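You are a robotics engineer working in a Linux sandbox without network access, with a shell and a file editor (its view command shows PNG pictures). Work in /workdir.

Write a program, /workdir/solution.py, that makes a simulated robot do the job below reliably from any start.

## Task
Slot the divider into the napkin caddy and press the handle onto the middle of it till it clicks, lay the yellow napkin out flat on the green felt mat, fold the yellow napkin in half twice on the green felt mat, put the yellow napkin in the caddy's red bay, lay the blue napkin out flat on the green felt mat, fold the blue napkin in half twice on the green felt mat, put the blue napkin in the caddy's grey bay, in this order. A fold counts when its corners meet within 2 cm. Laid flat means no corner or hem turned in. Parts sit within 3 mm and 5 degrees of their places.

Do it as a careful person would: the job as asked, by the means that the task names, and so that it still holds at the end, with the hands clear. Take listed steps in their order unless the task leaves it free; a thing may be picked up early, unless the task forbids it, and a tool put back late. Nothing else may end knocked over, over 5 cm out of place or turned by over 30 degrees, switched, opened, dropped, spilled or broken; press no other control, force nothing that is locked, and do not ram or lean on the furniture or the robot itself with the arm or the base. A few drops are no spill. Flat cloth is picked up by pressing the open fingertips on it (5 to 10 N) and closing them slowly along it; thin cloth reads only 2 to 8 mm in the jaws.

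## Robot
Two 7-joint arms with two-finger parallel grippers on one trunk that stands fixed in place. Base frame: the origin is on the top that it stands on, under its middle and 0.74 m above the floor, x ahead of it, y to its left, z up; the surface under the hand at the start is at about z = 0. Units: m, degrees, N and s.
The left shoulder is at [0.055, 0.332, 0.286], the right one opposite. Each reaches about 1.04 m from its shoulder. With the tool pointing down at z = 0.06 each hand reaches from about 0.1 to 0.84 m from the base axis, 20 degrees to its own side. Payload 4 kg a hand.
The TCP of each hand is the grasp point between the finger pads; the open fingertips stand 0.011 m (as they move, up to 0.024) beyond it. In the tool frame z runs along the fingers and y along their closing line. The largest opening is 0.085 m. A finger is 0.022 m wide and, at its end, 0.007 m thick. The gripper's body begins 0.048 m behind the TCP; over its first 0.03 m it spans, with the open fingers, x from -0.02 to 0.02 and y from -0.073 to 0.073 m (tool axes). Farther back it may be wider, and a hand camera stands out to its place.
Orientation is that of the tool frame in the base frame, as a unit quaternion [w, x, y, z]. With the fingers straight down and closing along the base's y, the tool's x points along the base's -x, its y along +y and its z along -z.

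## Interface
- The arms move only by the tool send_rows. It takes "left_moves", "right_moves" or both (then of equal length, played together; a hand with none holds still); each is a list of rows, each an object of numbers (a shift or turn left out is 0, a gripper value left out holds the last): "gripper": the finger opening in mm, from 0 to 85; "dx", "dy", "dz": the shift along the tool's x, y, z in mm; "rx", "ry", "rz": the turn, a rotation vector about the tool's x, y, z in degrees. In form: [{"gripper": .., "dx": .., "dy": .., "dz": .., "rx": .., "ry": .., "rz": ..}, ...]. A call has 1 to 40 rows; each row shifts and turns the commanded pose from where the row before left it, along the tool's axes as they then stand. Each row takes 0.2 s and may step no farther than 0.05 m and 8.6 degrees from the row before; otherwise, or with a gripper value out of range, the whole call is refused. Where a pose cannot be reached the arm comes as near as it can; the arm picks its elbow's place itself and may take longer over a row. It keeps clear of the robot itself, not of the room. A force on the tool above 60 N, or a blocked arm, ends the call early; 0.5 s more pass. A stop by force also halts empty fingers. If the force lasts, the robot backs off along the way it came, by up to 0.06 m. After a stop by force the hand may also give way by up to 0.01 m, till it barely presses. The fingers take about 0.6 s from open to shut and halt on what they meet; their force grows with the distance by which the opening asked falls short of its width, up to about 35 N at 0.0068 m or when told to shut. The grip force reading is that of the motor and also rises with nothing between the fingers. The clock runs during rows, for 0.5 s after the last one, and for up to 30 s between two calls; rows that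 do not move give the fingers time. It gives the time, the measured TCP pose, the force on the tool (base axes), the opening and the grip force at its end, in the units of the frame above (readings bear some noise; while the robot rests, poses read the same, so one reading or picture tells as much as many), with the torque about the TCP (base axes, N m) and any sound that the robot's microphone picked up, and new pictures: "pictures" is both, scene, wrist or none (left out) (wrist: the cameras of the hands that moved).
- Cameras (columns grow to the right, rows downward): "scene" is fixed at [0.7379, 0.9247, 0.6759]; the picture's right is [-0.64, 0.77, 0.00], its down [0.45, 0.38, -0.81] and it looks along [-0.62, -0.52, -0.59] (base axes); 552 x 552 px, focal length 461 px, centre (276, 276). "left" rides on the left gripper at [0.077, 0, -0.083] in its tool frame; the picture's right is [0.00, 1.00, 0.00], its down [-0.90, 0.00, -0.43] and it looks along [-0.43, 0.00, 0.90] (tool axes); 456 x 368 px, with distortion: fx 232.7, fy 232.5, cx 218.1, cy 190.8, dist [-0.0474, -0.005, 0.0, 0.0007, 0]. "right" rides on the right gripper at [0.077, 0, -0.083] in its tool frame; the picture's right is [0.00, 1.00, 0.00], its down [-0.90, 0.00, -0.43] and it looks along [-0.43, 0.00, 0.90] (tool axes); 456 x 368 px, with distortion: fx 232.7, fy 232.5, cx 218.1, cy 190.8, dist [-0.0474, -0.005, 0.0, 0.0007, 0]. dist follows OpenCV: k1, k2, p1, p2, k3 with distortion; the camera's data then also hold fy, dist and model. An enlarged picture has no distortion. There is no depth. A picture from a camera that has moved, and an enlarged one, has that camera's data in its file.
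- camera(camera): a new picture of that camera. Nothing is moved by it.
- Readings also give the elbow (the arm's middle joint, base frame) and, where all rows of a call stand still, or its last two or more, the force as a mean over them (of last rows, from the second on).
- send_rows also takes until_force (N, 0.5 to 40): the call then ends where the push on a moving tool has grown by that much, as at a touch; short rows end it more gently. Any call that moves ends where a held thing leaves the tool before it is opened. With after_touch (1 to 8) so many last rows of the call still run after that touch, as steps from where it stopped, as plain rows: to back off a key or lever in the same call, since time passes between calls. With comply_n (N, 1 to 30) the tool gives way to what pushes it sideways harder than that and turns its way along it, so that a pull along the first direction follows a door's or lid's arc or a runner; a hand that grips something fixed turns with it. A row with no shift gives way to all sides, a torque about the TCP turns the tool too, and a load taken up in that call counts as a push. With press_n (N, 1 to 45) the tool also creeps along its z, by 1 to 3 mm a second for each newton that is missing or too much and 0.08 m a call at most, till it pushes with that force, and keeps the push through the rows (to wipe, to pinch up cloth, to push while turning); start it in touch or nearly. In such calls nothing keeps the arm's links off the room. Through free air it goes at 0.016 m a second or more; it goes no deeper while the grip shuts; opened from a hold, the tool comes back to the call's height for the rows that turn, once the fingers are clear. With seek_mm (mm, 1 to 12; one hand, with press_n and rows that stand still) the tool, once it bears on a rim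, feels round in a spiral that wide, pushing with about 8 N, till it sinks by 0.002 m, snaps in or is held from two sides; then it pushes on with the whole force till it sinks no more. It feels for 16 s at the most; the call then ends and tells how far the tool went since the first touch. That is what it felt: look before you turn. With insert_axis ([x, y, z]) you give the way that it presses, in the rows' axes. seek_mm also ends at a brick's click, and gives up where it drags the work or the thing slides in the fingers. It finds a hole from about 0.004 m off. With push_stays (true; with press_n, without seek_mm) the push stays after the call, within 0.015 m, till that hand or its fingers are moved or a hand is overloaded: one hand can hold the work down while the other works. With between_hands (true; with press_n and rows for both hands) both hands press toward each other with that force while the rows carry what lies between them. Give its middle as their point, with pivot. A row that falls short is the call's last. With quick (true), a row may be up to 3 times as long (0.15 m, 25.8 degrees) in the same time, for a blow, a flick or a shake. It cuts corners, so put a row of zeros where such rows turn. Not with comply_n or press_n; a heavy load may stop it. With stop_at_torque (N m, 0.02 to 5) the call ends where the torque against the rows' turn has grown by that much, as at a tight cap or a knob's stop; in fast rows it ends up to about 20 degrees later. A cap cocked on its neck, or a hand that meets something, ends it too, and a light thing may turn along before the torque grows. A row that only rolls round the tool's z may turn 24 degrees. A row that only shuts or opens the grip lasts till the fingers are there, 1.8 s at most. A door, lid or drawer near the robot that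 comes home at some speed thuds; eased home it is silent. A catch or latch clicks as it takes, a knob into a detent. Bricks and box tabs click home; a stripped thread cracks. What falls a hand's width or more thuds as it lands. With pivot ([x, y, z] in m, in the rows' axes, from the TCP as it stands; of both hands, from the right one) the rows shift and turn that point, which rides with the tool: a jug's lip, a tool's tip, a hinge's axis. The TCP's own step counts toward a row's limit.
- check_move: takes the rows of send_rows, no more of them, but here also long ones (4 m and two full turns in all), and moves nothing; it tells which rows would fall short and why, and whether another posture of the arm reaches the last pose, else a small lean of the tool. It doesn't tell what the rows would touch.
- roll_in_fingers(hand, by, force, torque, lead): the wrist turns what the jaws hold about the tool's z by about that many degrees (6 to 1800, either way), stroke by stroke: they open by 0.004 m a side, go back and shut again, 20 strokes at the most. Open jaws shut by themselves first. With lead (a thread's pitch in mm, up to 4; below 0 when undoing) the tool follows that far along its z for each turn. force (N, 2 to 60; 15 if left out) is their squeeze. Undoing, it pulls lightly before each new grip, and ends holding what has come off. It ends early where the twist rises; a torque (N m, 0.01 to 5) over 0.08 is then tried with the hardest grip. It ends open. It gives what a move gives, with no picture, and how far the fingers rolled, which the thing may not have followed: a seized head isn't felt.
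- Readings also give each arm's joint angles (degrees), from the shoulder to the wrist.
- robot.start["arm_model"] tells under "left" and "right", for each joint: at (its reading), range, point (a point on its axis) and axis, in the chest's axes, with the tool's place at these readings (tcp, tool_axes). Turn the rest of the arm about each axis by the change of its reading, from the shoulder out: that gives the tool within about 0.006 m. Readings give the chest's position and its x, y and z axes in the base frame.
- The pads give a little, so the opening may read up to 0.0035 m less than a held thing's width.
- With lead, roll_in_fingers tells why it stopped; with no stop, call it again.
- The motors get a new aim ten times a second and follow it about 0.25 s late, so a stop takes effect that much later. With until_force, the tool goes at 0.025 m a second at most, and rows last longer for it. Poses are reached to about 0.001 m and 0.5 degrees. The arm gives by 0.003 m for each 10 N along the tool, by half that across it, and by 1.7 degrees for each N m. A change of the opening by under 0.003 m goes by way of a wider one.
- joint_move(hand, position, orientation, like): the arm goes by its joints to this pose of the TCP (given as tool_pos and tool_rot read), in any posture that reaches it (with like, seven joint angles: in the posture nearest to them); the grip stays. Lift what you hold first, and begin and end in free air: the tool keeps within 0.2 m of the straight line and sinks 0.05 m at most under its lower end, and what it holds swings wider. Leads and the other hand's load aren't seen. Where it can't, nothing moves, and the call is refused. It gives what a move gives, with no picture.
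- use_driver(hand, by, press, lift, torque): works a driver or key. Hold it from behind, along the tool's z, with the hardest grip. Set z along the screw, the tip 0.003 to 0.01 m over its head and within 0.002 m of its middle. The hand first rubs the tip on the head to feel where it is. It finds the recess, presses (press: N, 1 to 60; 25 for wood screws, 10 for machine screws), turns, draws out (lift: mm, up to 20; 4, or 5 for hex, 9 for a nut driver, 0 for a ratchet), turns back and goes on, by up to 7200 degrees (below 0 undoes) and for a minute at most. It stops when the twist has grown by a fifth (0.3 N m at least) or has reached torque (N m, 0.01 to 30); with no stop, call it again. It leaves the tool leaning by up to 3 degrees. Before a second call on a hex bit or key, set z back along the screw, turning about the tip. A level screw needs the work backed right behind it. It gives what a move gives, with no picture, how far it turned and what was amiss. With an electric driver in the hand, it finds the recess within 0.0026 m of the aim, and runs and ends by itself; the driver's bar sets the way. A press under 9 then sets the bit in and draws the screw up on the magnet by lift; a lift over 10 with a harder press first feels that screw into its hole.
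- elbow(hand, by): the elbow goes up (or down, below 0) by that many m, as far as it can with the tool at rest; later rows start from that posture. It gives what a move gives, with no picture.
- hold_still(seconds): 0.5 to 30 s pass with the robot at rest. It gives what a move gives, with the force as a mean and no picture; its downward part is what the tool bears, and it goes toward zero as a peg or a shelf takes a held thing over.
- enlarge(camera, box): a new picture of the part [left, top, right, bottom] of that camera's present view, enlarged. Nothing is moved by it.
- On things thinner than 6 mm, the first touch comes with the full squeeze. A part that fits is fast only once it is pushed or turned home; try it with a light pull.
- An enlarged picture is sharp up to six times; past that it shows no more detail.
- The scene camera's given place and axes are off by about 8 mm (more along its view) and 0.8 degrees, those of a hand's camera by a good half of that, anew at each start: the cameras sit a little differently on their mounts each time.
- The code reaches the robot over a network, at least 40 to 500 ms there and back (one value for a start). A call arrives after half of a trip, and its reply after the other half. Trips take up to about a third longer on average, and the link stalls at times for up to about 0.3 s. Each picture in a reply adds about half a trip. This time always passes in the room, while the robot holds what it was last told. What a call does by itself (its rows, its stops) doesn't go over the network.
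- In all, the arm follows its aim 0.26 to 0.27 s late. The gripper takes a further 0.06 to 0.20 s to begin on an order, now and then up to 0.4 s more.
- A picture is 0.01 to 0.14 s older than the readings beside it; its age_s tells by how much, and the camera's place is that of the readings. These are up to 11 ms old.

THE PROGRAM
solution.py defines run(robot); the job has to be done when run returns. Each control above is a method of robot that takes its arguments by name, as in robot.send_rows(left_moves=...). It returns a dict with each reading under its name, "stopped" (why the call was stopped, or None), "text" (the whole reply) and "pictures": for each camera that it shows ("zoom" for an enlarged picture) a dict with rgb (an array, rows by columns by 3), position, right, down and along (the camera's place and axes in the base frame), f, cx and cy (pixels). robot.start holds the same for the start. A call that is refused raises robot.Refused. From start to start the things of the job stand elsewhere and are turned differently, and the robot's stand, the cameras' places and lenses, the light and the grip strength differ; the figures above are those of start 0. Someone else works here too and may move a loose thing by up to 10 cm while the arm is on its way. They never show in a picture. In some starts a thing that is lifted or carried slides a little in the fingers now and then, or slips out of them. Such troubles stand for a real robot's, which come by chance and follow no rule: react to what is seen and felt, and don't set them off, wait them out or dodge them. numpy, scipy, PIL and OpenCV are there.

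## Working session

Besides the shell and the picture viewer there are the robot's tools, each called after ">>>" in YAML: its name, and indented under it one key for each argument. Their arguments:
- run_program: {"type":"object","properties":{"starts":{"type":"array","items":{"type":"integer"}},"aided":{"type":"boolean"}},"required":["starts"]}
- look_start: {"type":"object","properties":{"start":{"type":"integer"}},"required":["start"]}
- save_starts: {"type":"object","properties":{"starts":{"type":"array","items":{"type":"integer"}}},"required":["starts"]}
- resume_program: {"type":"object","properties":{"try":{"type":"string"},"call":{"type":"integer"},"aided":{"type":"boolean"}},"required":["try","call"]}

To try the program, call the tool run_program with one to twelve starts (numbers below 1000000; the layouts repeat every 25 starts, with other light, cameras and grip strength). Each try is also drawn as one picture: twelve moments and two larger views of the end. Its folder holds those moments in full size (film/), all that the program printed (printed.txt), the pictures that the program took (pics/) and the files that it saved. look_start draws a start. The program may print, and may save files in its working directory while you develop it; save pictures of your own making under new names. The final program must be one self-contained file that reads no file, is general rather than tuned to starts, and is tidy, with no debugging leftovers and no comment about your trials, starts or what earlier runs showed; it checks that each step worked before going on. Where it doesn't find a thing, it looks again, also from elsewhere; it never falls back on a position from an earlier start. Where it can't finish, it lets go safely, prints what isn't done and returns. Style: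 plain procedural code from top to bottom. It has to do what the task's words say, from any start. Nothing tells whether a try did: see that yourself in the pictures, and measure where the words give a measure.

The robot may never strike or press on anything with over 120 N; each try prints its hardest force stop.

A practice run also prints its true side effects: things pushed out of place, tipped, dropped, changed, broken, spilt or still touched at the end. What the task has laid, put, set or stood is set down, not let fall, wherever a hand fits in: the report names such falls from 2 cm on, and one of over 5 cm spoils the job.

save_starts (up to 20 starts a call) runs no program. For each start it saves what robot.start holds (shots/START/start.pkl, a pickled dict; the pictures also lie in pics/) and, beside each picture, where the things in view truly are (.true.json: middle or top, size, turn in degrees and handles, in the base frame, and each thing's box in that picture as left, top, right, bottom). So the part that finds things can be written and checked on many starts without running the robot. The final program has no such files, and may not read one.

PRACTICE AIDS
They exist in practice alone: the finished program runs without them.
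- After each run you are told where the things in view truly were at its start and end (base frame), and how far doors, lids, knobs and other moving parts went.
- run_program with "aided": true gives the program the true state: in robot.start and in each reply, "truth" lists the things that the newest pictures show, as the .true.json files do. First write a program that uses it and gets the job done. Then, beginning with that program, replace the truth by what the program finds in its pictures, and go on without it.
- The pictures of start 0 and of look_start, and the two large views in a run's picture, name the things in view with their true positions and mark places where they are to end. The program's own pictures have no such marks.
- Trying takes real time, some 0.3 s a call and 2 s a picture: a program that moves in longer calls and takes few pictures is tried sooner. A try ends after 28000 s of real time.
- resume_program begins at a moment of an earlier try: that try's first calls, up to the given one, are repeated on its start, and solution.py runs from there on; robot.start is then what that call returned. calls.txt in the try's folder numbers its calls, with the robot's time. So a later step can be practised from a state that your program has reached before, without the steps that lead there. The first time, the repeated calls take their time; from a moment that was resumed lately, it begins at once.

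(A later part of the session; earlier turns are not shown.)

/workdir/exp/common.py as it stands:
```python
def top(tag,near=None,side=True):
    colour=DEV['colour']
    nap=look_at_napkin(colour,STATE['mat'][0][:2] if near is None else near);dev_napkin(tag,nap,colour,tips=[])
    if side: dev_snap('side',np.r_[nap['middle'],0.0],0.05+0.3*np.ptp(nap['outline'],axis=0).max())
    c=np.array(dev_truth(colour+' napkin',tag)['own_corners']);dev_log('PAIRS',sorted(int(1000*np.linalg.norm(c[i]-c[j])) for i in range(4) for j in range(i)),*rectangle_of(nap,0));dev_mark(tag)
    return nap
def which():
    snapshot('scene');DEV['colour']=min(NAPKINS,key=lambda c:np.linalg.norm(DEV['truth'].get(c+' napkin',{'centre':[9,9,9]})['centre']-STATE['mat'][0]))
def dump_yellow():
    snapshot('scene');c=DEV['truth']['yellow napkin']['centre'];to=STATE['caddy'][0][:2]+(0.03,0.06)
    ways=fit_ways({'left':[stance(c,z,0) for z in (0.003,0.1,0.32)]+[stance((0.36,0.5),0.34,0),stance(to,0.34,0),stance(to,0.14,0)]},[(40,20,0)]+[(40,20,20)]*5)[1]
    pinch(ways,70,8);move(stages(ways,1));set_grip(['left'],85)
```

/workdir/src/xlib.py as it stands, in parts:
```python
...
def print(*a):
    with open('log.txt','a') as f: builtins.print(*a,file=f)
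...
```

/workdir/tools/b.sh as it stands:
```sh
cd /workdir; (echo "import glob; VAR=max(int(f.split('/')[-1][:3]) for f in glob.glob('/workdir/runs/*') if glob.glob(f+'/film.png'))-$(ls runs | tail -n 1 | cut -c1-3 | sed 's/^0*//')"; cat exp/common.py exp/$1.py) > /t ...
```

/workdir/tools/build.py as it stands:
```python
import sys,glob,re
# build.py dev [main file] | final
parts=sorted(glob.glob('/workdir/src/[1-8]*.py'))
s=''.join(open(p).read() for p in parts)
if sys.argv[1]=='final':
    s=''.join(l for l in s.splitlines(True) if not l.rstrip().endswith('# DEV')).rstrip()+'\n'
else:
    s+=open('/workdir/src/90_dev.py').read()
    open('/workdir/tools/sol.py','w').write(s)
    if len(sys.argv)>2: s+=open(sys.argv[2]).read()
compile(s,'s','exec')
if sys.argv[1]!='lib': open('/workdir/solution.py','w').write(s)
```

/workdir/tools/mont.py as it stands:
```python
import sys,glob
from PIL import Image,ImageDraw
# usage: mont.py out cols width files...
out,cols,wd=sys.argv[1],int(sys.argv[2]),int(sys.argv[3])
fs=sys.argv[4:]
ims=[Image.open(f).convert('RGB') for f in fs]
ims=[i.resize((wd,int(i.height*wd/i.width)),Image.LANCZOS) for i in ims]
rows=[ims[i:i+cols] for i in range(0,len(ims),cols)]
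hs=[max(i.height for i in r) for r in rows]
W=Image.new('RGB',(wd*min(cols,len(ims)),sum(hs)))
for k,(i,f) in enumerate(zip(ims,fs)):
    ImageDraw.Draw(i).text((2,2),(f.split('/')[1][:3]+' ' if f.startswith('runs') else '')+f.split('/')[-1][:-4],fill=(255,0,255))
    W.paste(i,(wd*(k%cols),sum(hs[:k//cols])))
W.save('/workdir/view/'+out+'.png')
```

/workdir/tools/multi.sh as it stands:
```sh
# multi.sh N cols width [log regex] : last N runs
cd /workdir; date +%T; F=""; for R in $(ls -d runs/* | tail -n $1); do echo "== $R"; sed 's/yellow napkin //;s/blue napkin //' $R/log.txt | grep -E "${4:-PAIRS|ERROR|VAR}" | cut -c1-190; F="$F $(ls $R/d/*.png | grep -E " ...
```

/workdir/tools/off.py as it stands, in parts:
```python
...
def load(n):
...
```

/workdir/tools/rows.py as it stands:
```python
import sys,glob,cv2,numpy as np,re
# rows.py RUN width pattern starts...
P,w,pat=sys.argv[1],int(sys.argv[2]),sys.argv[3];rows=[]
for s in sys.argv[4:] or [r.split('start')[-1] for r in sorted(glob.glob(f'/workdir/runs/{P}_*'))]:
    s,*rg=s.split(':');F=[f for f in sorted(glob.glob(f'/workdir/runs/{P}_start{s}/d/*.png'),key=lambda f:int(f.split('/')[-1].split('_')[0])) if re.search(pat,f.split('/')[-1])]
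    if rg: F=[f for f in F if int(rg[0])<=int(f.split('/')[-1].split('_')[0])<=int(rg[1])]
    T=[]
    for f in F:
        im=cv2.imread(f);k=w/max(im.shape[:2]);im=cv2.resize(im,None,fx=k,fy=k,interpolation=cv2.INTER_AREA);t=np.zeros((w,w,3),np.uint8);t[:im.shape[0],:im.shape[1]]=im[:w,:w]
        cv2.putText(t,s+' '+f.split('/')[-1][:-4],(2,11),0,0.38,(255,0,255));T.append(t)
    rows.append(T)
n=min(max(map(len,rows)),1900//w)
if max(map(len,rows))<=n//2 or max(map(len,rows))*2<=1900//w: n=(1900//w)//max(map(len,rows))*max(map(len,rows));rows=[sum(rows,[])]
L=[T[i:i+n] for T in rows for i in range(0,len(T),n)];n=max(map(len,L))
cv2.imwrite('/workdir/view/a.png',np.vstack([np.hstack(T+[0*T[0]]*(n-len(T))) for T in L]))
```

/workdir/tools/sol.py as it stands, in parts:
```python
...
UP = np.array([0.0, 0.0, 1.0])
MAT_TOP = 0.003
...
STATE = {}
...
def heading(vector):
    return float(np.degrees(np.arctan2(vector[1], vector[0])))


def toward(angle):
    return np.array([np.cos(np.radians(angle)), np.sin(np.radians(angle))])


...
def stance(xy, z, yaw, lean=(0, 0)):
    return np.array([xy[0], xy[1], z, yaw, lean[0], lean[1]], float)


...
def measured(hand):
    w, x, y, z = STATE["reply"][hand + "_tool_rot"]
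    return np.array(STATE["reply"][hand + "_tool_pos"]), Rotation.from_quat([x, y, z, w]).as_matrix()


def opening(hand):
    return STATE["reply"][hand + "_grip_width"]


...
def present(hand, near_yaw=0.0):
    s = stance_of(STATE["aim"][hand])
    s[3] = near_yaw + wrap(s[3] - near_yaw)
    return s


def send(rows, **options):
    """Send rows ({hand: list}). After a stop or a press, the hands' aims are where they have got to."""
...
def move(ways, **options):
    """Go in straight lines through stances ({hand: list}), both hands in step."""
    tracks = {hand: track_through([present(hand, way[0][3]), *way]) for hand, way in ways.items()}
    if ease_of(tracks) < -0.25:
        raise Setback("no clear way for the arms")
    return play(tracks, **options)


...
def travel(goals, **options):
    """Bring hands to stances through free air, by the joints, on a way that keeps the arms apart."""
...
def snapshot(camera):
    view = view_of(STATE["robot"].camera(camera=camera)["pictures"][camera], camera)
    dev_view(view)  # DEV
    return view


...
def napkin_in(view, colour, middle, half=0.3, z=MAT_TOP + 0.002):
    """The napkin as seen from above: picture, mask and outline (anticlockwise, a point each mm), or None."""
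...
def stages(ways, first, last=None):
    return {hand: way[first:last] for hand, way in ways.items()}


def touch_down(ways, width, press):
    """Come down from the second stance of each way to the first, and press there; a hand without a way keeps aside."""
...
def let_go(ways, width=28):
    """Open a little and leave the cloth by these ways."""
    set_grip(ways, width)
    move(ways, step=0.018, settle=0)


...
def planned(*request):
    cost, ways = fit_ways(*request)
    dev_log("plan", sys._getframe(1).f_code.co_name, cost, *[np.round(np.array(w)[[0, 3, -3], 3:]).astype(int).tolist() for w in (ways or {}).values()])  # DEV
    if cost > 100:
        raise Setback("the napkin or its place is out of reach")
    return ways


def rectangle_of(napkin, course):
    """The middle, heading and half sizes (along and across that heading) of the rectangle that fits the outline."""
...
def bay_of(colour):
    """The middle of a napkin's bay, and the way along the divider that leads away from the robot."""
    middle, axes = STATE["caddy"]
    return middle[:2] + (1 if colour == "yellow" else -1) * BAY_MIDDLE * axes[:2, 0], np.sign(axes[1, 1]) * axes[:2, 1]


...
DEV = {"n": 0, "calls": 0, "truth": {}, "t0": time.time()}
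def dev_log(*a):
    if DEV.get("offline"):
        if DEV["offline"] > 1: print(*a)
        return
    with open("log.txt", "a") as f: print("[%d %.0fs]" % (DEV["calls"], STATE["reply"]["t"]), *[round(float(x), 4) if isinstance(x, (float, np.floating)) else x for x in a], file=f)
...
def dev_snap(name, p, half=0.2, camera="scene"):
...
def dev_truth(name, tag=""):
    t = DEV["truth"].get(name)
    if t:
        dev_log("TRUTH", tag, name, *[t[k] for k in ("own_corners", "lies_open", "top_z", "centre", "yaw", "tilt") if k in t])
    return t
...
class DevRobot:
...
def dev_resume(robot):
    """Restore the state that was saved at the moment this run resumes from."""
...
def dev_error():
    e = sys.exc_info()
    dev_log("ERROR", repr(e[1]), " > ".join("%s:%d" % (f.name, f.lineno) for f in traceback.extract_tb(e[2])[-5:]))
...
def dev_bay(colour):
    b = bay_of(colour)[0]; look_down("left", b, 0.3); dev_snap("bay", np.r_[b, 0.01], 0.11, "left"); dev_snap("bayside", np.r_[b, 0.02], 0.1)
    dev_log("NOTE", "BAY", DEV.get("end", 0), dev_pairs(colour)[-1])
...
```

View /workdir/view/a.png

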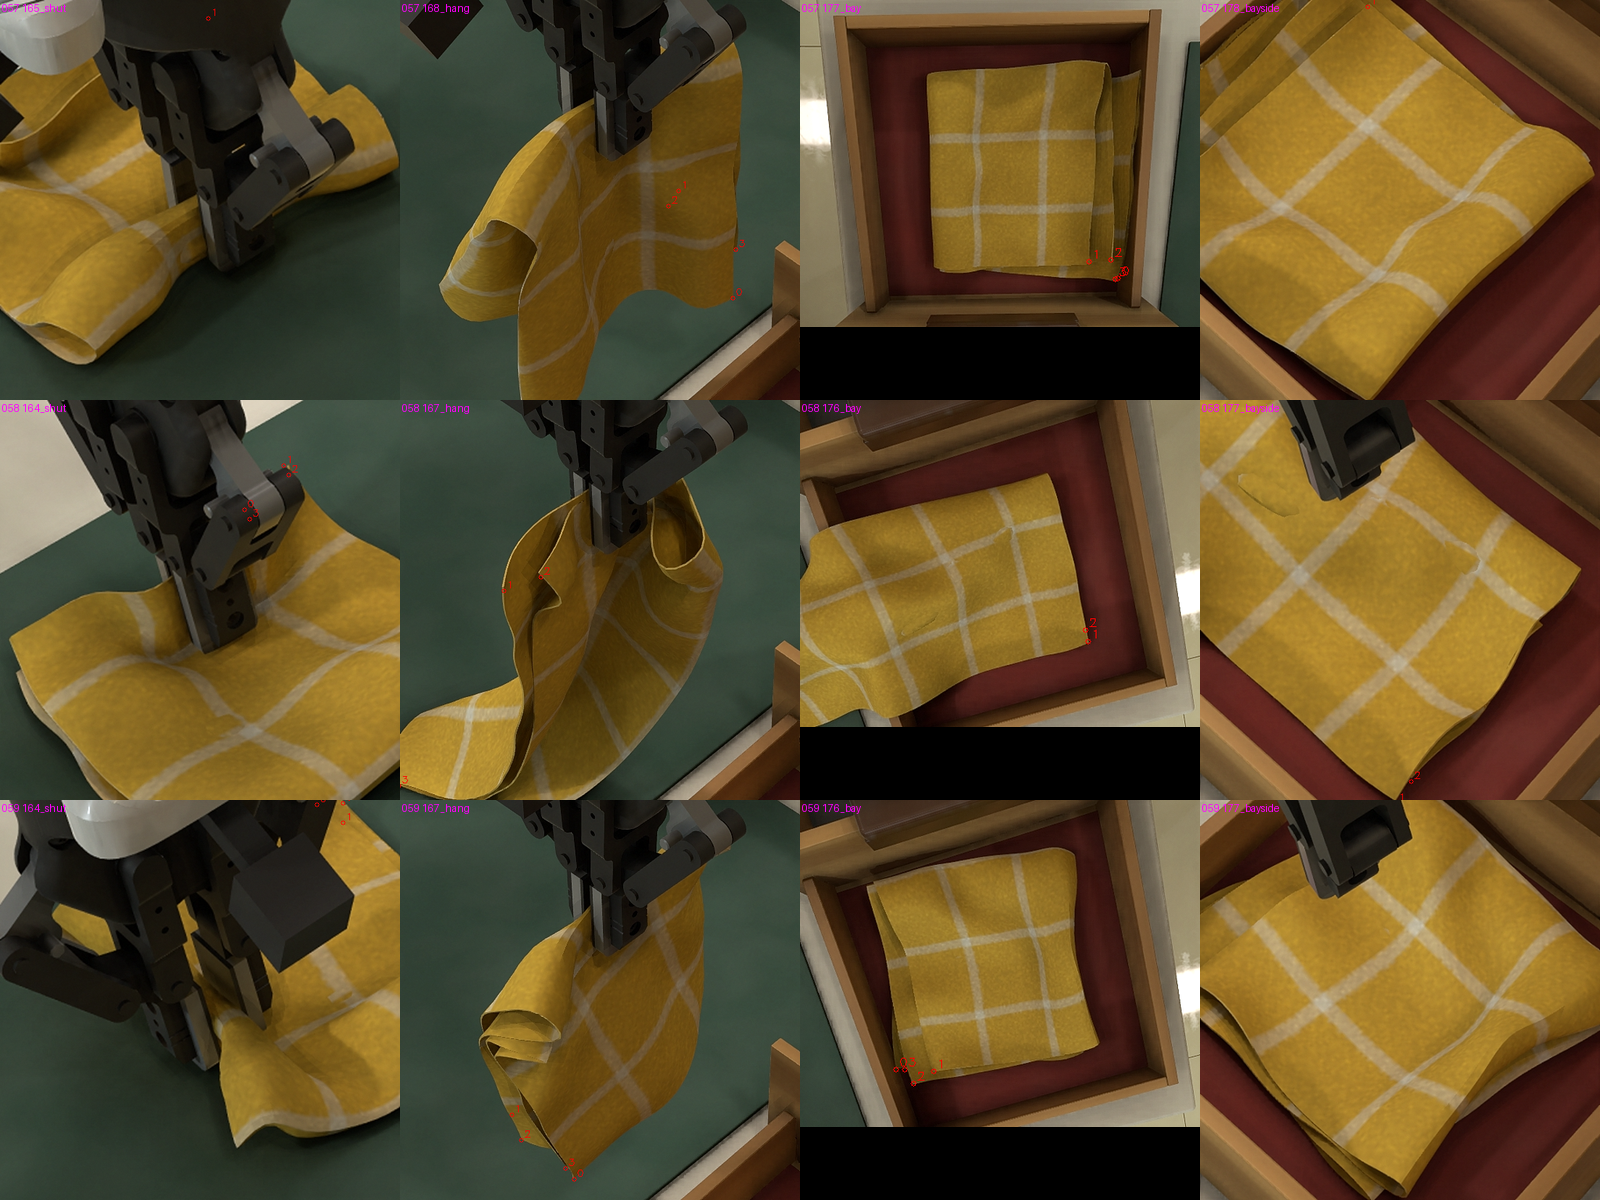

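```bash
cd /workdir; cat > tools/tr.py <<'EOF'
import sys,glob,pickle,numpy as np
for r in sys.argv[2:]:
    print(r)
    for f in sorted(glob.glob(f'/workdir/runs/{r}*/v/*dev_snap.pkl')):
        t=pickle.load(open(f,'rb'))['truth'][sys.argv[1]+' napkin'];print(' ',f.split('/')[-1][:3],(np.array(t['own_corners'])*1000).astype(int).tolist(),t['centre'])
EOF
python3 tools/tr.py yellow 056 057 059; for r in 057 059; do grep "take_edge\|stow" runs/${r}_start408/calls.log | tail -n 8| cut -c1-150; done
```

```text
056
  150 [[261, 229, 4], [277, 478, 16], [273, 477, 19], [261, 237, 8]] [0.327, 0.362, 0.006]
  161 [[262, 216, 4], [272, 237, 10], [269, 217, 22], [262, 220, 7]] [0.328, 0.282, 0.007]
  164 [[298, 566, 76], [302, 543, 111], [410, 509, 24], [436, 570, 16]] [0.367, 0.548, 0.129]
  168 [[277, 586, 42], [287, 610, 14], [382, 551, 5], [421, 550, 21]] [0.361, 0.628, 0.029]
  173 [[277, 586, 42], [287, 609, 14], [382, 551, 4], [421, 551, 20]] [0.362, 0.628, 0.027]
  174 [[277, 586, 42], [287, 609, 14], [382, 551, 4], [421, 551, 20]] [0.362, 0.628, 0.027]
057
  165 [[258, 216, 4], [268, 233, 8], [265, 219, 22], [258, 222, 9]] [0.326, 0.278, 0.009]
  168 [[293, 574, 75], [290, 536, 115], [289, 528, 98], [279, 562, 87]] [0.345, 0.549, 0.154]
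  172 [[274, 589, 18], [286, 612, 18], [291, 601, 34], [274, 592, 20]] [0.344, 0.654, 0.017]
  177 [[274, 589, 18], [286, 611, 17], [291, 600, 34], [274, 592, 21]] [0.344, 0.656, 0.012]
  178 [[274, 589, 18], [286, 611, 17], [291, 600, 34], [274, 592, 21]] [0.344, 0.656, 0.012]
059
  164 [[252, 230, 4], [254, 248, 8], [250, 233, 20], [247, 239, 7]] [0.312, 0.295, 0.01]
  167 [[376, 559, 76], [388, 534, 109], [383, 533, 86], [378, 556, 83]] [0.338, 0.549, 0.16]
  171 [[383, 590, 15], [388, 616, 10], [394, 601, 19], [383, 596, 13]] [0.337, 0.665, 0.016]
  176 [[383, 590, 15], [392, 614, 11], [395, 600, 21], [385, 595, 13]] [0.336, 0.668, 0.012]
  177 [[383, 590, 15], [392, 614, 11], [395, 600, 21], [385, 595, 13]] [0.336, 0.668, 0.012]
162 370.1 stow>take_edge>touch_down [3] {'press_n': 8} L 327.5,345.0,24.4 w62.1 F-0.5,0.1,4.7 j32/-8  
163 371.3 stow>take_edge>touch_down [3] {'press_n': 8} L 327.4,345.8,23.8 w62.3 F-0.7,2.0,7.1 j32/-8  
164 374.1 advance>stow>take_edge [11] {'press_n': 8} L 327.2,318.3,28.7 w12.9 F-0.3,2.3,7.6 j32/-9  
166 378.0 advance>stow>move [15]  L 329.6,267.4,222.7 w12.0 F0.7,0.1,-0.5 j7/-2  
167 382.5 advance>stow>travel [19]  L 345.4,550.2,224.4 w12.0 F0.0,-0.4,0.3 j12/15  
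171 388.4 advance>stow>move [23]  L 342.1,701.8,46.5 w12.5 F0.5,0.0,-0.6 j42/10  
173 389.9 stow>let_go>set_grip [2]  L 342.1,701.8,46.5 w49.9 F0.4,0.1,0.2 j42/10  
174 392.2 stow>let_go>move [8]  L 342.2,707.6,144.7 w49.9 F0.2,-0.5,-0.4 j34/13  
161 369.8 take_edge>touch_down>move [7]  L 371.8,296.4,30.0 w62.2 F-0.5,-0.2,0.3 j34/0  
162 371.1 stow>take_edge>touch_down [3] {'press_n': 8} L 372.7,296.6,23.9 w62.2 F-0.1,-0.4,5.7 j35/0  
163 373.9 advance>stow>take_edge [11] {'press_n': 8} L 346.4,297.1,28.4 w10.6 F3.9,0.6,7.9 j32/0  
165 377.7 advance>stow>move [15]  L 300.3,299.2,223.1 w7.2 F-0.4,0.5,-0.3 j7/2  
166 382.2 advance>stow>travel [19]  L 344.0,551.9,223.5 w3.6 F0.1,0.3,0.0 j13/30  
170 388.0 advance>stow>move [23]  L 340.6,702.6,46.3 w3.9 F0.6,-1.4,1.1 j43/21  
172 389.9 stow>let_go>set_grip [2]  L 340.6,702.9,45.4 w50.4 F-0.8,-0.3,0.1 j44/21  
173 392.1 stow>let_go>move [8]  L 341.5,708.2,144.0 w50.4 F0.0,0.0,0.2 j35/24  
```

```bash
cd /workdir; python3 tools/tr.py yellow 058; grep "take_edge" runs/058_start408/calls.log | tail -n 2| cut -c1-150
cat > exp/s2.py <<'EOF'
def share():
    t=np.array(STATE['reply']['left_ft_torque']);f=np.array(STATE['reply']['left_contact_force']);return round(1000*(t[0]-0.022*f[1])/f[2]),f[1],f[2]
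def stow2(nap,end=0,depth=0.056,lean=3,lean1=6,press=12,pitch=0,flip=False,drag=0):
    middle,course,half=rectangle_of(nap,90);out=toward(course+end);edge=middle+half[0]*out;w0=1000*depth+6
    ways={'left':[stance(edge+(0.006-depth)/2*out,z,course-90,-lean*out) for z in (MAT_TOP,0.07)]+[stance(edge-s*out,z,course-90) for s,z in ((0.062,0.05),(0.1,0.11),(0.1,0.2))]}
    ways=planned(ways,[(0,5,0),(5,10,5),(5,10,8)]+[(10,10,10)]*2,[0])
    touch_down(ways,w0,press);send({'left':[{'dz':0.0}]*2},press_n=press);dev_log('W',opening('left'),measured('left')[0][2],share())
    for k,mms in enumerate(np.linspace(w0,0,9)[1:].reshape(2,4)):
        inw=STATE['aim']['left'][1].T@np.r_[-out,0];rx=(lean1-lean)/8*-np.sign(inw[1])
        rows=[dict(zip(('gripper','dx','dy','dz','rx'),(float(mm),*(inw*(w0/2-3+drag)/8).tolist(),float(rx)))) for mm in mms]
        send({'left':rows+[{'dz':0.0}]*(1+2*k)},press_n=press);dev_log('W',opening('left'),measured('left')[0][1:],share(),present('left')[4:])
        dev_snap('shut',present('left')[:3]+0.01*UP,0.08);dev_truth('yellow napkin')
    move(stages(ways,2),step=0.02)
    bay,o=bay_of('yellow')
    arc=[(-0.125,0.2,pitch/2),(-0.125,0.113,pitch),(-0.05,0.083,pitch),(0,0.052,pitch),(0.032,0.022,pitch/2),(0.034,0.04,0),(0.034,0.12,0)]
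    ways=planned({'left':[stance(bay+s*o,z,heading(o)-90,p*o) for s,z,p in arc]},[(5,10,16)]*3+[(0,6,10)]*4,[0])
    travel({'left':ways['left'][0]},step=0.025);dev_snap('hang',present('left')[:3]-0.05*UP,0.11);dev_log('W',opening('left'))
    move(stages(ways,1,-2),step=0.015);let_go(stages(ways,-2),50);dev_bay('yellow')
def run(robot):
    robot=DevRobot(robot);dev_resume(robot);DEV['colour']='yellow'
    v=[dict(pitch=25),dict(end=180,lean=3.3,lean1=8)][VAR];dev_log('VAR',v)
    try: stow2(napkin_in(snapshot('left'),'yellow',(0.33,0.3)),**v)
    except Exception: dev_error()
EOF
tools/b.sh s2
```

```text
058
  164 [[289, 248, 16], [276, 256, 33], [276, 258, 30], [290, 252, 15]] [0.325, 0.311, 0.01]
  167 [[409, 448, 4], [407, 561, 224], [393, 566, 225], [403, 458, 4]] [0.351, 0.523, 0.103]
  171 [[416, 482, 4], [402, 714, 45], [390, 706, 45], [402, 489, 4]] [0.35, 0.601, 0.027]
  176 [[416, 482, 4], [399, 728, 9], [390, 727, 11], [402, 490, 4]] [0.349, 0.601, 0.023]
  177 [[416, 482, 4], [399, 728, 9], [390, 727, 11], [402, 490, 4]] [0.349, 0.601, 0.023]
162 370.1 stow>take_edge>touch_down [3] {'press_n': 8} L 324.5,250.3,24.4 w62.4 F1.2,-0.7,4.9 j33/-8  
163 372.9 advance>stow>take_edge [11] {'press_n': 8} L 326.1,277.0,29.7 w2.2 F-1.2,-3.8,8.3 j32/-8  
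21:18:45
```

>>> resume_program:
  try: "056_start408"
  call: 156
  aided: true

```text
start 408: the program ran to its end; ended at 392 s after 19 calls; force stops 0; side effects: none; picture: runs/060_start408/film.png
truly, at the start (base frame, m): napkin caddy middle [0.253, 0.674, 0.02], turned 91.0 degrees; caddy divider middle [0.168, 0.672, 0.044], turned 91.0 degrees; caddy handle middle [0.343, 0.676, 0.017], turned 101.0 degrees; yellow napkin middle [0.348, 0.108, 0.014], its own corners [[0.34, 0.005, 0.001], [0.413, 0.085, 0.001], [0.273, 0.205, 0.011], [0.293, 0.067, 0.001]], 35% lying open; green felt mat top [0.25, 0.375, 0.003], turned 90.0 degrees; caddy's red bay top [0.344, 0.676, 0.006], turned 91.0 degrees; blue napkin middle [0.126, 0.089, 0.016], its own corners [[0.138, 0.056, 0.001], [0.039, 0.107, 0.007], [0.041, 0.185, 0.016], [0.238, 0.124, 0.001]], 38% lying open; caddy's grey bay top [0.162, 0.672, 0.006], turned 91.0 degrees; teal sock middle [0.27, -0.11, 0.004], its own corners (two of the hem, then the upper outer ends) [[0.413, -0.142, 0.005], [0.276, -0.044, 0.005], [0.119, -0.122, 0.006], [0.147, -0.172, 0.007]], the middle of its top edge [0.299, -0.114, 0.001], 100% lying open; teal sock middle [0.27, -0.215, 0.004], its own corners (two of the hem, then the upper outer ends) [[0.413, -0.247, 0.005], [0.276, -0.149, 0.005], [0.119, -0.227, 0.006], [0.147, -0.277, 0.007]], the middle of its top edge [0.299, -0.219, 0.001], 100% lying open
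truly, at the end (base frame, m): napkin caddy middle [0.253, 0.674, 0.02], turned 91.0 degrees; caddy divider middle [0.253, 0.675, 0.041], turned 91.0 degrees; caddy handle middle [0.253, 0.675, 0.077], turned -89.0 degrees; yellow napkin middle [0.343, 0.666, 0.011], its own corners [[0.276, 0.593, 0.007], [0.284, 0.625, 0.011], [0.283, 0.615, 0.023], [0.278, 0.595, 0.009]], 27% lying open; green felt mat top [0.25, 0.375, 0.003], turned 90.0 degrees; caddy's red bay top [0.343, 0.676, 0.006], turned 91.0 degrees; blue napkin middle [0.126, 0.089, 0.016], its own corners [[0.138, 0.056, 0.001], [0.039, 0.107, 0.007], [0.041, 0.185, 0.016], [0.24, 0.128, 0.001]], 38% lying open; caddy's grey bay top [0.162, 0.672, 0.006], turned 91.0 degrees; teal sock middle [0.27, -0.11, 0.004], its own corners (two of the hem, then the upper outer ends) [[0.413, -0.142, 0.005], [0.276, -0.044, 0.005], [0.119, -0.122, 0.006], [0.147, -0.172, 0.007]], the middle of its top edge [0.299, -0.114, 0.001], 100% lying open; teal sock middle [0.27, -0.215, 0.004], its own corners (two of the hem, then the upper outer ends) [[0.413, -0.247, 0.005], [0.276, -0.149, 0.005], [0.119, -0.227, 0.006], [0.147, -0.277, 0.007]], the middle of its top edge [0.299, -0.219, 0.001], 100% lying open
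```

>>> resume_program:
  try: "056_start408"
  call: 156
  aided: true

```text
start 408: the program ran to its end; ended at 391 s after 19 calls; force stops 0; side effects: none; picture: runs/061_start408/film.png
truly, at the start (base frame, m): napkin caddy middle [0.253, 0.674, 0.02], turned 91.0 degrees; caddy divider middle [0.168, 0.672, 0.044], turned 91.0 degrees; caddy handle middle [0.343, 0.676, 0.017], turned 101.0 degrees; yellow napkin middle [0.348, 0.108, 0.014], its own corners [[0.34, 0.005, 0.001], [0.413, 0.085, 0.001], [0.273, 0.205, 0.011], [0.293, 0.067, 0.001]], 35% lying open; green felt mat top [0.25, 0.375, 0.003], turned 90.0 degrees; caddy's red bay top [0.344, 0.676, 0.006], turned 91.0 degrees; blue napkin middle [0.126, 0.089, 0.016], its own corners [[0.138, 0.056, 0.001], [0.039, 0.107, 0.007], [0.041, 0.185, 0.016], [0.238, 0.124, 0.001]], 38% lying open; caddy's grey bay top [0.162, 0.672, 0.006], turned 91.0 degrees; teal sock middle [0.27, -0.11, 0.004], its own corners (two of the hem, then the upper outer ends) [[0.413, -0.142, 0.005], [0.276, -0.044, 0.005], [0.119, -0.122, 0.006], [0.147, -0.172, 0.007]], the middle of its top edge [0.299, -0.114, 0.001], 100% lying open; teal sock middle [0.27, -0.215, 0.004], its own corners (two of the hem, then the upper outer ends) [[0.413, -0.247, 0.005], [0.276, -0.149, 0.005], [0.119, -0.227, 0.006], [0.147, -0.277, 0.007]], the middle of its top edge [0.299, -0.219, 0.001], 100% lying open
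truly, at the end (base frame, m): napkin caddy middle [0.253, 0.674, 0.02], turned 91.0 degrees; caddy divider middle [0.253, 0.675, 0.041], turned 91.0 degrees; caddy handle middle [0.253, 0.675, 0.077], turned -89.0 degrees; yellow napkin middle [0.343, 0.696, 0.012], its own corners [[0.28, 0.743, 0.025], [0.28, 0.761, 0.026], [0.281, 0.762, 0.027], [0.279, 0.744, 0.023]], 26% lying open; green felt mat top [0.25, 0.375, 0.003], turned 90.0 degrees; caddy's red bay top [0.343, 0.676, 0.006], turned 91.0 degrees; blue napkin middle [0.126, 0.089, 0.016], its own corners [[0.138, 0.056, 0.001], [0.039, 0.107, 0.007], [0.041, 0.185, 0.016], [0.24, 0.128, 0.001]], 38% lying open; caddy's grey bay top [0.162, 0.672, 0.006], turned 91.0 degrees; teal sock middle [0.27, -0.11, 0.004], its own corners (two of the hem, then the upper outer ends) [[0.413, -0.142, 0.005], [0.276, -0.044, 0.005], [0.119, -0.122, 0.006], [0.147, -0.172, 0.007]], the middle of its top edge [0.299, -0.114, 0.001], 100% lying open; teal sock middle [0.27, -0.215, 0.004], its own corners (two of the hem, then the upper outer ends) [[0.413, -0.247, 0.005], [0.276, -0.149, 0.005], [0.119, -0.227, 0.006], [0.147, -0.277, 0.007]], the middle of its top edge [0.299, -0.219, 0.001], 100% lying open
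```

```bash
cd /workdir; tools/multi.sh 2 4 400 'BAY|ERR|TRUTH|plan|W ' 'shut|hang|bay.png'
```

```text
21:25:48
== runs/060_start408
[157 361s] plan stow2 1.3624 [[-2, -2, -3], [-2, 0, 0], [-2, 0, 0]]
[161 368s] W 0.0632 0.0223 (26, np.float64(2.7), np.float64(11.3))
[162 370s] W 0.0318 [0.3343 0.0277] (19, np.float64(9.9), np.float64(12.1)) [-1.78   -3.7551]
[163 370s] TRUTH  [[0.261, 0.229, 0.004], [0.267, 0.245, 0.007], [0.267, 0.232, 0.022], [0.261, 0.236, 0.007]] 0.25 0.034 [0.328, 0.294, 0.008]
[164 372s] W 0.0035 [0.3172 0.0287] (-7, np.float64(2.2), np.float64(12.1)) [-2.4109 -6.1476]
[165 372s] TRUTH  [[0.255, 0.224, 0.004], [0.259, 0.244, 0.007], [0.258, 0.226, 0.021], [0.254, 0.23, 0.007]] 0.21 0.036 [0.324, 0.28, 0.009]
[166 376s] plan stow2 0.5249 [[1, 0, 12], [1, -1, 25], [1, 0, 12]]
[168 380s] W 0.0028
[175 392s] TRUTH  [[0.276, 0.593, 0.007], [0.284, 0.625, 0.011], [0.283, 0.615, 0.023], [0.278, 0.595, 0.009]] 0.27 0.037 [0.343, 0.666, 0.011]
[175 392s] NOTE BAY 0 33
== runs/061_start408
[157 361s] plan stow2 1.1219 [[-2, -2, 3], [-2, 0, 0], [-2, 0, 0]]
[161 368s] W 0.0632 0.0223 (-29, np.float64(-1.2), np.float64(11.0))
[162 370s] W 0.0326 [0.2613 0.0278] (-22, np.float64(-8.0), np.float64(9.6)) [-1.2721  4.5003]
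[163 370s] TRUTH  [[0.269, 0.23, 0.006], [0.268, 0.241, 0.034], [0.269, 0.24, 0.041], [0.268, 0.236, 0.013]] 0.24 0.041 [0.328, 0.294, 0.01]
[164 372s] W 0.0067 [0.2777 0.0285] (3, np.float64(-4.5), np.float64(10.8)) [-1.7906  7.6117]
[165 372s] TRUTH  [[0.278, 0.251, 0.004], [0.268, 0.271, 0.052], [0.268, 0.271, 0.051], [0.277, 0.254, 0.025]] 0.21 0.053 [0.328, 0.307, 0.013]
[166 376s] plan stow2 0.0043 [[1, 0, 0], [1, 0, 0], [1, 0, 0]]
[168 379s] W 0.0048
[175 391s] TRUTH  [[0.28, 0.743, 0.025], [0.28, 0.761, 0.026], [0.281, 0.762, 0.027], [0.279, 0.744, 0.023]] 0.26 0.033 [0.343, 0.696, 0.012]
[175 391s] NOTE BAY 0 19
```

View /workdir/view/a.png

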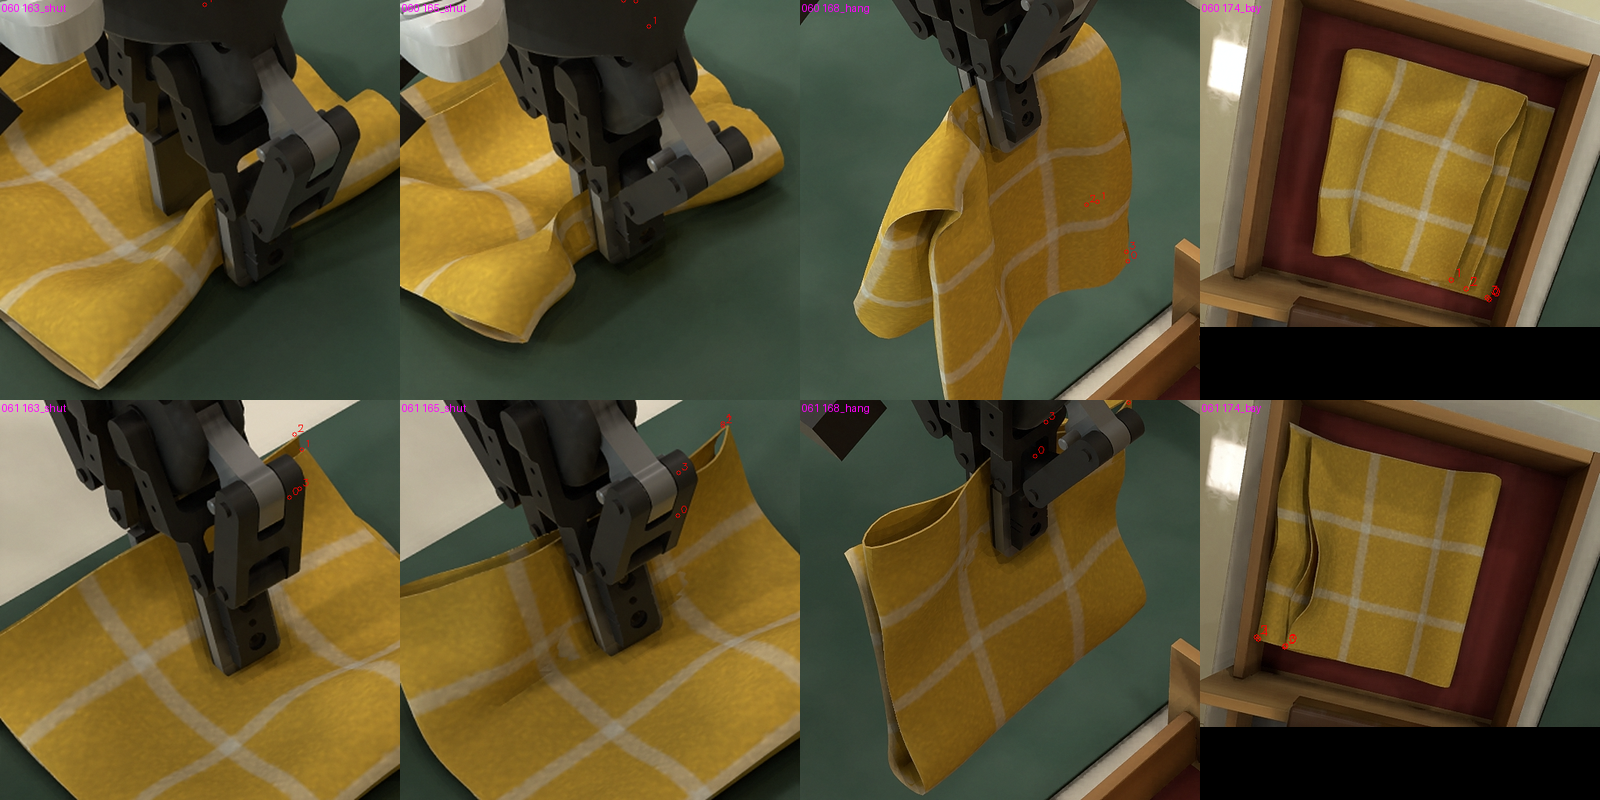

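```bash
cd /workdir; tail -n 7 runs/050_start403/calls.log | cut -c1-260; tail -n 4 runs/050_start403/calls.txt | cut -c1-200; tail -n 5 runs/050_start403/log.txt | cut -c1-250; cat runs/050_start403/printed.txt | tail -n 5; echo; grep -h ERROR runs/050_start*/log.txt | sed 's/^\[[^]]*\] ERROR //; s/:[0-9]*//g' | cut -c1-150 | sort | uniq -c | sort -rn; python3 tools/mont.py a 4 400 runs/050_start403/film/1[01]* $(ls runs/050_start403/d/*pick* | tail -n 1)
```

```text
118 281.1 spread_by_pair>let_go>set_grip [2]  L 451.0,489.1,36.6 w27.6 F0.5,-0.5,-0.1 j39/18 R 452.9,262.2,34.3 w27.9 F0.3,0.8,-0.1 j66/-14  
119 283.2 spread_by_pair>let_go>move [7]  L 457.6,488.6,104.1 w27.6 F-0.7,0.4,-0.2 j32/22 R 457.6,262.6,102.4 w27.9 F0.3,-0.6,-0.2 j62/-14  
120 287.6 look_at_napkin>look_down>travel [19]  L 385.1,377.9,366.5 w85.2 F0.0,-0.5,-0.3 j5/5 R 350.2,-99.4,243.4 w84.8 F0.7,-0.3,-0.1 j13/-10  
123 292.4 pinch>touch_down>travel [15]  L 455.5,500.2,113.6 w44.5 F0.7,-0.2,-0.8 j31/21 R 449.6,271.8,111.9 w44.1 F0.1,0.2,-0.6 j63/-15  
124 294.6 pinch>touch_down>move [8]  L 454.0,506.9,29.7 w44.5 F-0.3,0.0,-0.4 j40/17 R 451.0,271.4,29.4 w44.1 F-0.7,0.7,0.5 j68/-14  
125 295.8 spread_by_pair>pinch>touch_down [3] {'press_n': 6} L 454.5,507.2,26.0 w44.8 F0.1,-0.7,8.0 j41/17 R 451.6,272.5,26.9 w44.6 F-0.2,-1.3,6.0 j69/-14  
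126 298.1 <lambda>>spread_by_pair>pinch [5] {'press_n': 6} L 1759.2,713.2,440.5 w54.3 F-4430.7,-1274.6,-1603.9 j4/5 R 1285.0,649.9,458.2 w61.2 F-4009.7,-1819.3,-7291.9 j14/-4 stopped in row 1: the simulation cannot go on; the commanded pose is now the measured
123 292.4 s send_rows
124 294.6 s send_rows
125 295.8 s send_rows
126 298.1 s send_rows
[109 254s] choice 0.3552 [array([0.2613, 0.244 ]), array([0.2347, 0.4746])] 10.4515
[122 288s] TRUTH  yellow napkin [[0.471, 0.252, 0.014], [0.431, 0.318, 0.004], [0.447, 0.563, 0.001], [0.48, 0.514, 0.009]] 0.43 0.025 [0.426, 0.402, 0.009]
[122 288s] MARK look real 729
[122 288s] share 0.4172 gap 0.1789 off 0.2149 whole True
[122 288s] choice 0.7133 [array([0.4498, 0.2694]), array([0.4541, 0.5062])] 8.4854

     11 TimeoutError() fold_and_stow > <genexpr> > attempt > advance > dev_look
      5 Setback('the right hand has no cloth') open_up > <lambda> > spread_by_pair > pinch > check_hold
      4 Setback('no clear way for the arms') advance > flatten_once > smooth > slide > move
      2 Setback('the left hand has no cloth') attempt > advance > second_fold > take_edge > check_hold
      2 Setback('stopped in row 4 (left hand) the held thing left the tool; the commanded pose is now the measured one') attempt > clear_hands > play
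      2 Setback('stopped in row 3 (left hand) the held thing left the tool; the commanded pose is now the measured one') open_up > <lambda> > trail > move > p
      1 Setback('the right hand has no cloth') flatten_once > open_up > <lambda> > spread_by_pair > check_hold
      1 Setback('the left hand has no cloth') open_up > <lambda> > trail > pinch > check_hold
      1 Setback('the left hand has no cloth') open_up > <lambda> > spread_by_pair > pinch > check_hold
      1 Setback('stopped in row 4 (right hand) the held thing left the tool; the commanded pose is now the measured one') open_up > <lambda> > spread_by_pair 
      1 Setback('stopped in row 3 (right hand) the held thing left the tool; the commanded pose is now the measured one') attempt > clear_hands > play
      1 Setback('stopped in row 3 (left hand) the held thing left the tool; the commanded pose is now the measured one') attempt > clear_hands > play
      1 Setback('stopped in row 24 (left hand) the held thing left the tool; the commanded pose is now the measured one') <lambda> > slot_divider > turn_uprig
```

View /workdir/view/a.png

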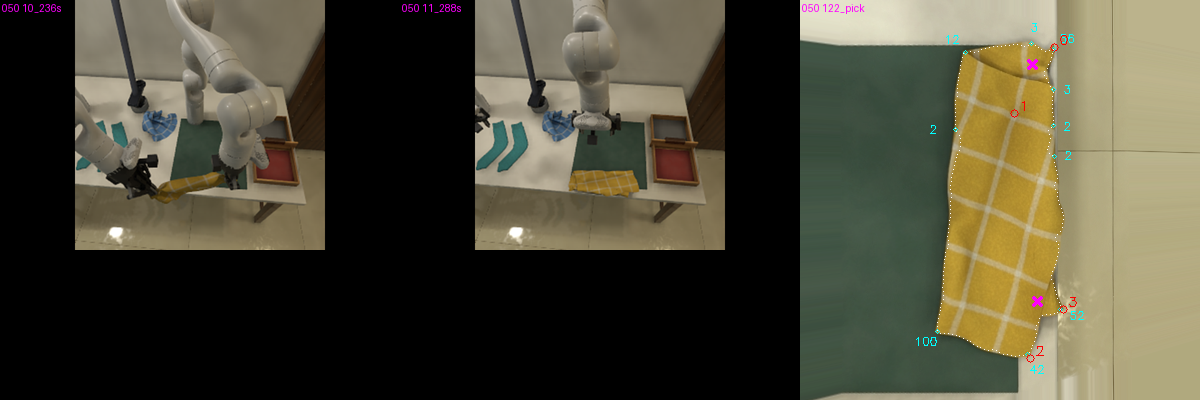

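```bash
cd /workdir; grep -l "cannot go on" runs/*/calls.log; python3 tools/rows.py 050 170 'pick|slide|stroke|flat' 400 401 404 416:0:215 419 413:0:190; for s in 400 404 416; do echo $s; grep -E "share|slide|ERROR" runs/050_start$s/log.txt | cut -c1-75 | sed 's/ whole True//' | tail -n 18 | paste - - ; done
```

```text
runs/050_start403/calls.log
400
[154 445s] slide 7.4135 3.5	[157 455s] ERROR Setback('no clear way for the arms') advance:1572 > flatte
[161 463s] share 0.9227 gap 0.0171 off 0.0476	[161 463s] slide 0.0011 2.5
[172 488s] share 0.8838 gap 0.0199 off 0.0677	[172 488s] slide 6.848 3.5
[175 498s] ERROR Setback('no clear way for the arms') advance:1572 > flatte	[181 510s] share 0.8852 gap 0.0212 off 0.071
[181 510s] slide 0.0009 2.5	[190 531s] share 0.8164 gap 0.0405 off 0.063
[195 552s] ERROR Setback('stopped in row 4 (right hand): the held thing lef	[201 563s] share 0.7563 gap 0.0678 off 0.0551
[215 606s] share 0.9656 gap 0.0102 off -0.0091	[215 606s] slide 0.4353 3.5
[223 629s] share 1.0018 gap 0.0096 off 0.0432	[223 629s] slide 7.5068 3.5
[226 639s] ERROR Setback('no clear way for the arms') advance:1572 > flatte	[230 647s] ERROR TimeoutError() fold_and_stow:1582 > <genexpr>:1582 > attem
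404
[166 383s] slide 0.4293 3.5	[174 403s] share 0.9918 gap 0.0145 off 0.0406
[174 403s] slide 7.8496 3.5	[182 421s] share 1.0046 gap 0.0149 off -0.0264
[195 455s] share 0.9629 gap 0.0187 off 0.0508	[195 455s] slide 7.8502 3.5
[203 472s] share 1.0125 gap 0.0135 off -0.0273	[203 472s] slide 0.4241 3.5
[211 492s] share 1.0057 gap 0.0141 off 0.0428	[211 492s] slide 2.6025 2.5
[219 506s] share 1.0146 gap 0.0125 off 0.0196	[219 506s] slide 7.9319 3.5
[227 523s] share 1.0162 gap 0.0136 off -0.0307	[227 523s] slide 4.1075 2.5
[236 538s] share 1.0238 gap 0.0106 off -0.0077	[260 594s] share 0.3101 gap 0.162 off -0.0256
[271 626s] share 0.3053 gap 0.1998 off 0.1578	[283 655s] ERROR TimeoutError() fold_and_stow:1582 > <genexpr>:1582 > attem
416
[130 356s] slide 0.0593 3.5	[138 375s] share 1.0003 gap 0.0151 off 0.0398
[138 375s] slide 2.9385 2.5	[146 393s] share 1.0105 gap 0.0144 off 0.0179
[146 393s] slide 0.4813 3.5	[154 414s] share 1.0023 gap 0.015 off 0.0391
[154 414s] slide 2.1657 2.5	[162 431s] share 1.0048 gap 0.0159 off 0.0167
[162 431s] slide 0.4814 3.5	[170 453s] share 1.0004 gap 0.0151 off 0.0411
[170 453s] slide 12.9959 3.5	[179 474s] share 1.0152 gap 0.0147 off 0.0011
[191 511s] share 0.9187 gap 0.0173 off 0.035	[191 511s] slide 12.7773 3.5
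[199 531s] share 1.0182 gap 0.0042 off 0.0036	[223 596s] share 0.3057 gap 0.195 off 0.1267
[234 632s] share 0.2286 gap 0.2161 off 0.0923	[245 669s] ERROR TimeoutError() fold_and_stow:1582 > <genexpr>:1582 > attem
```

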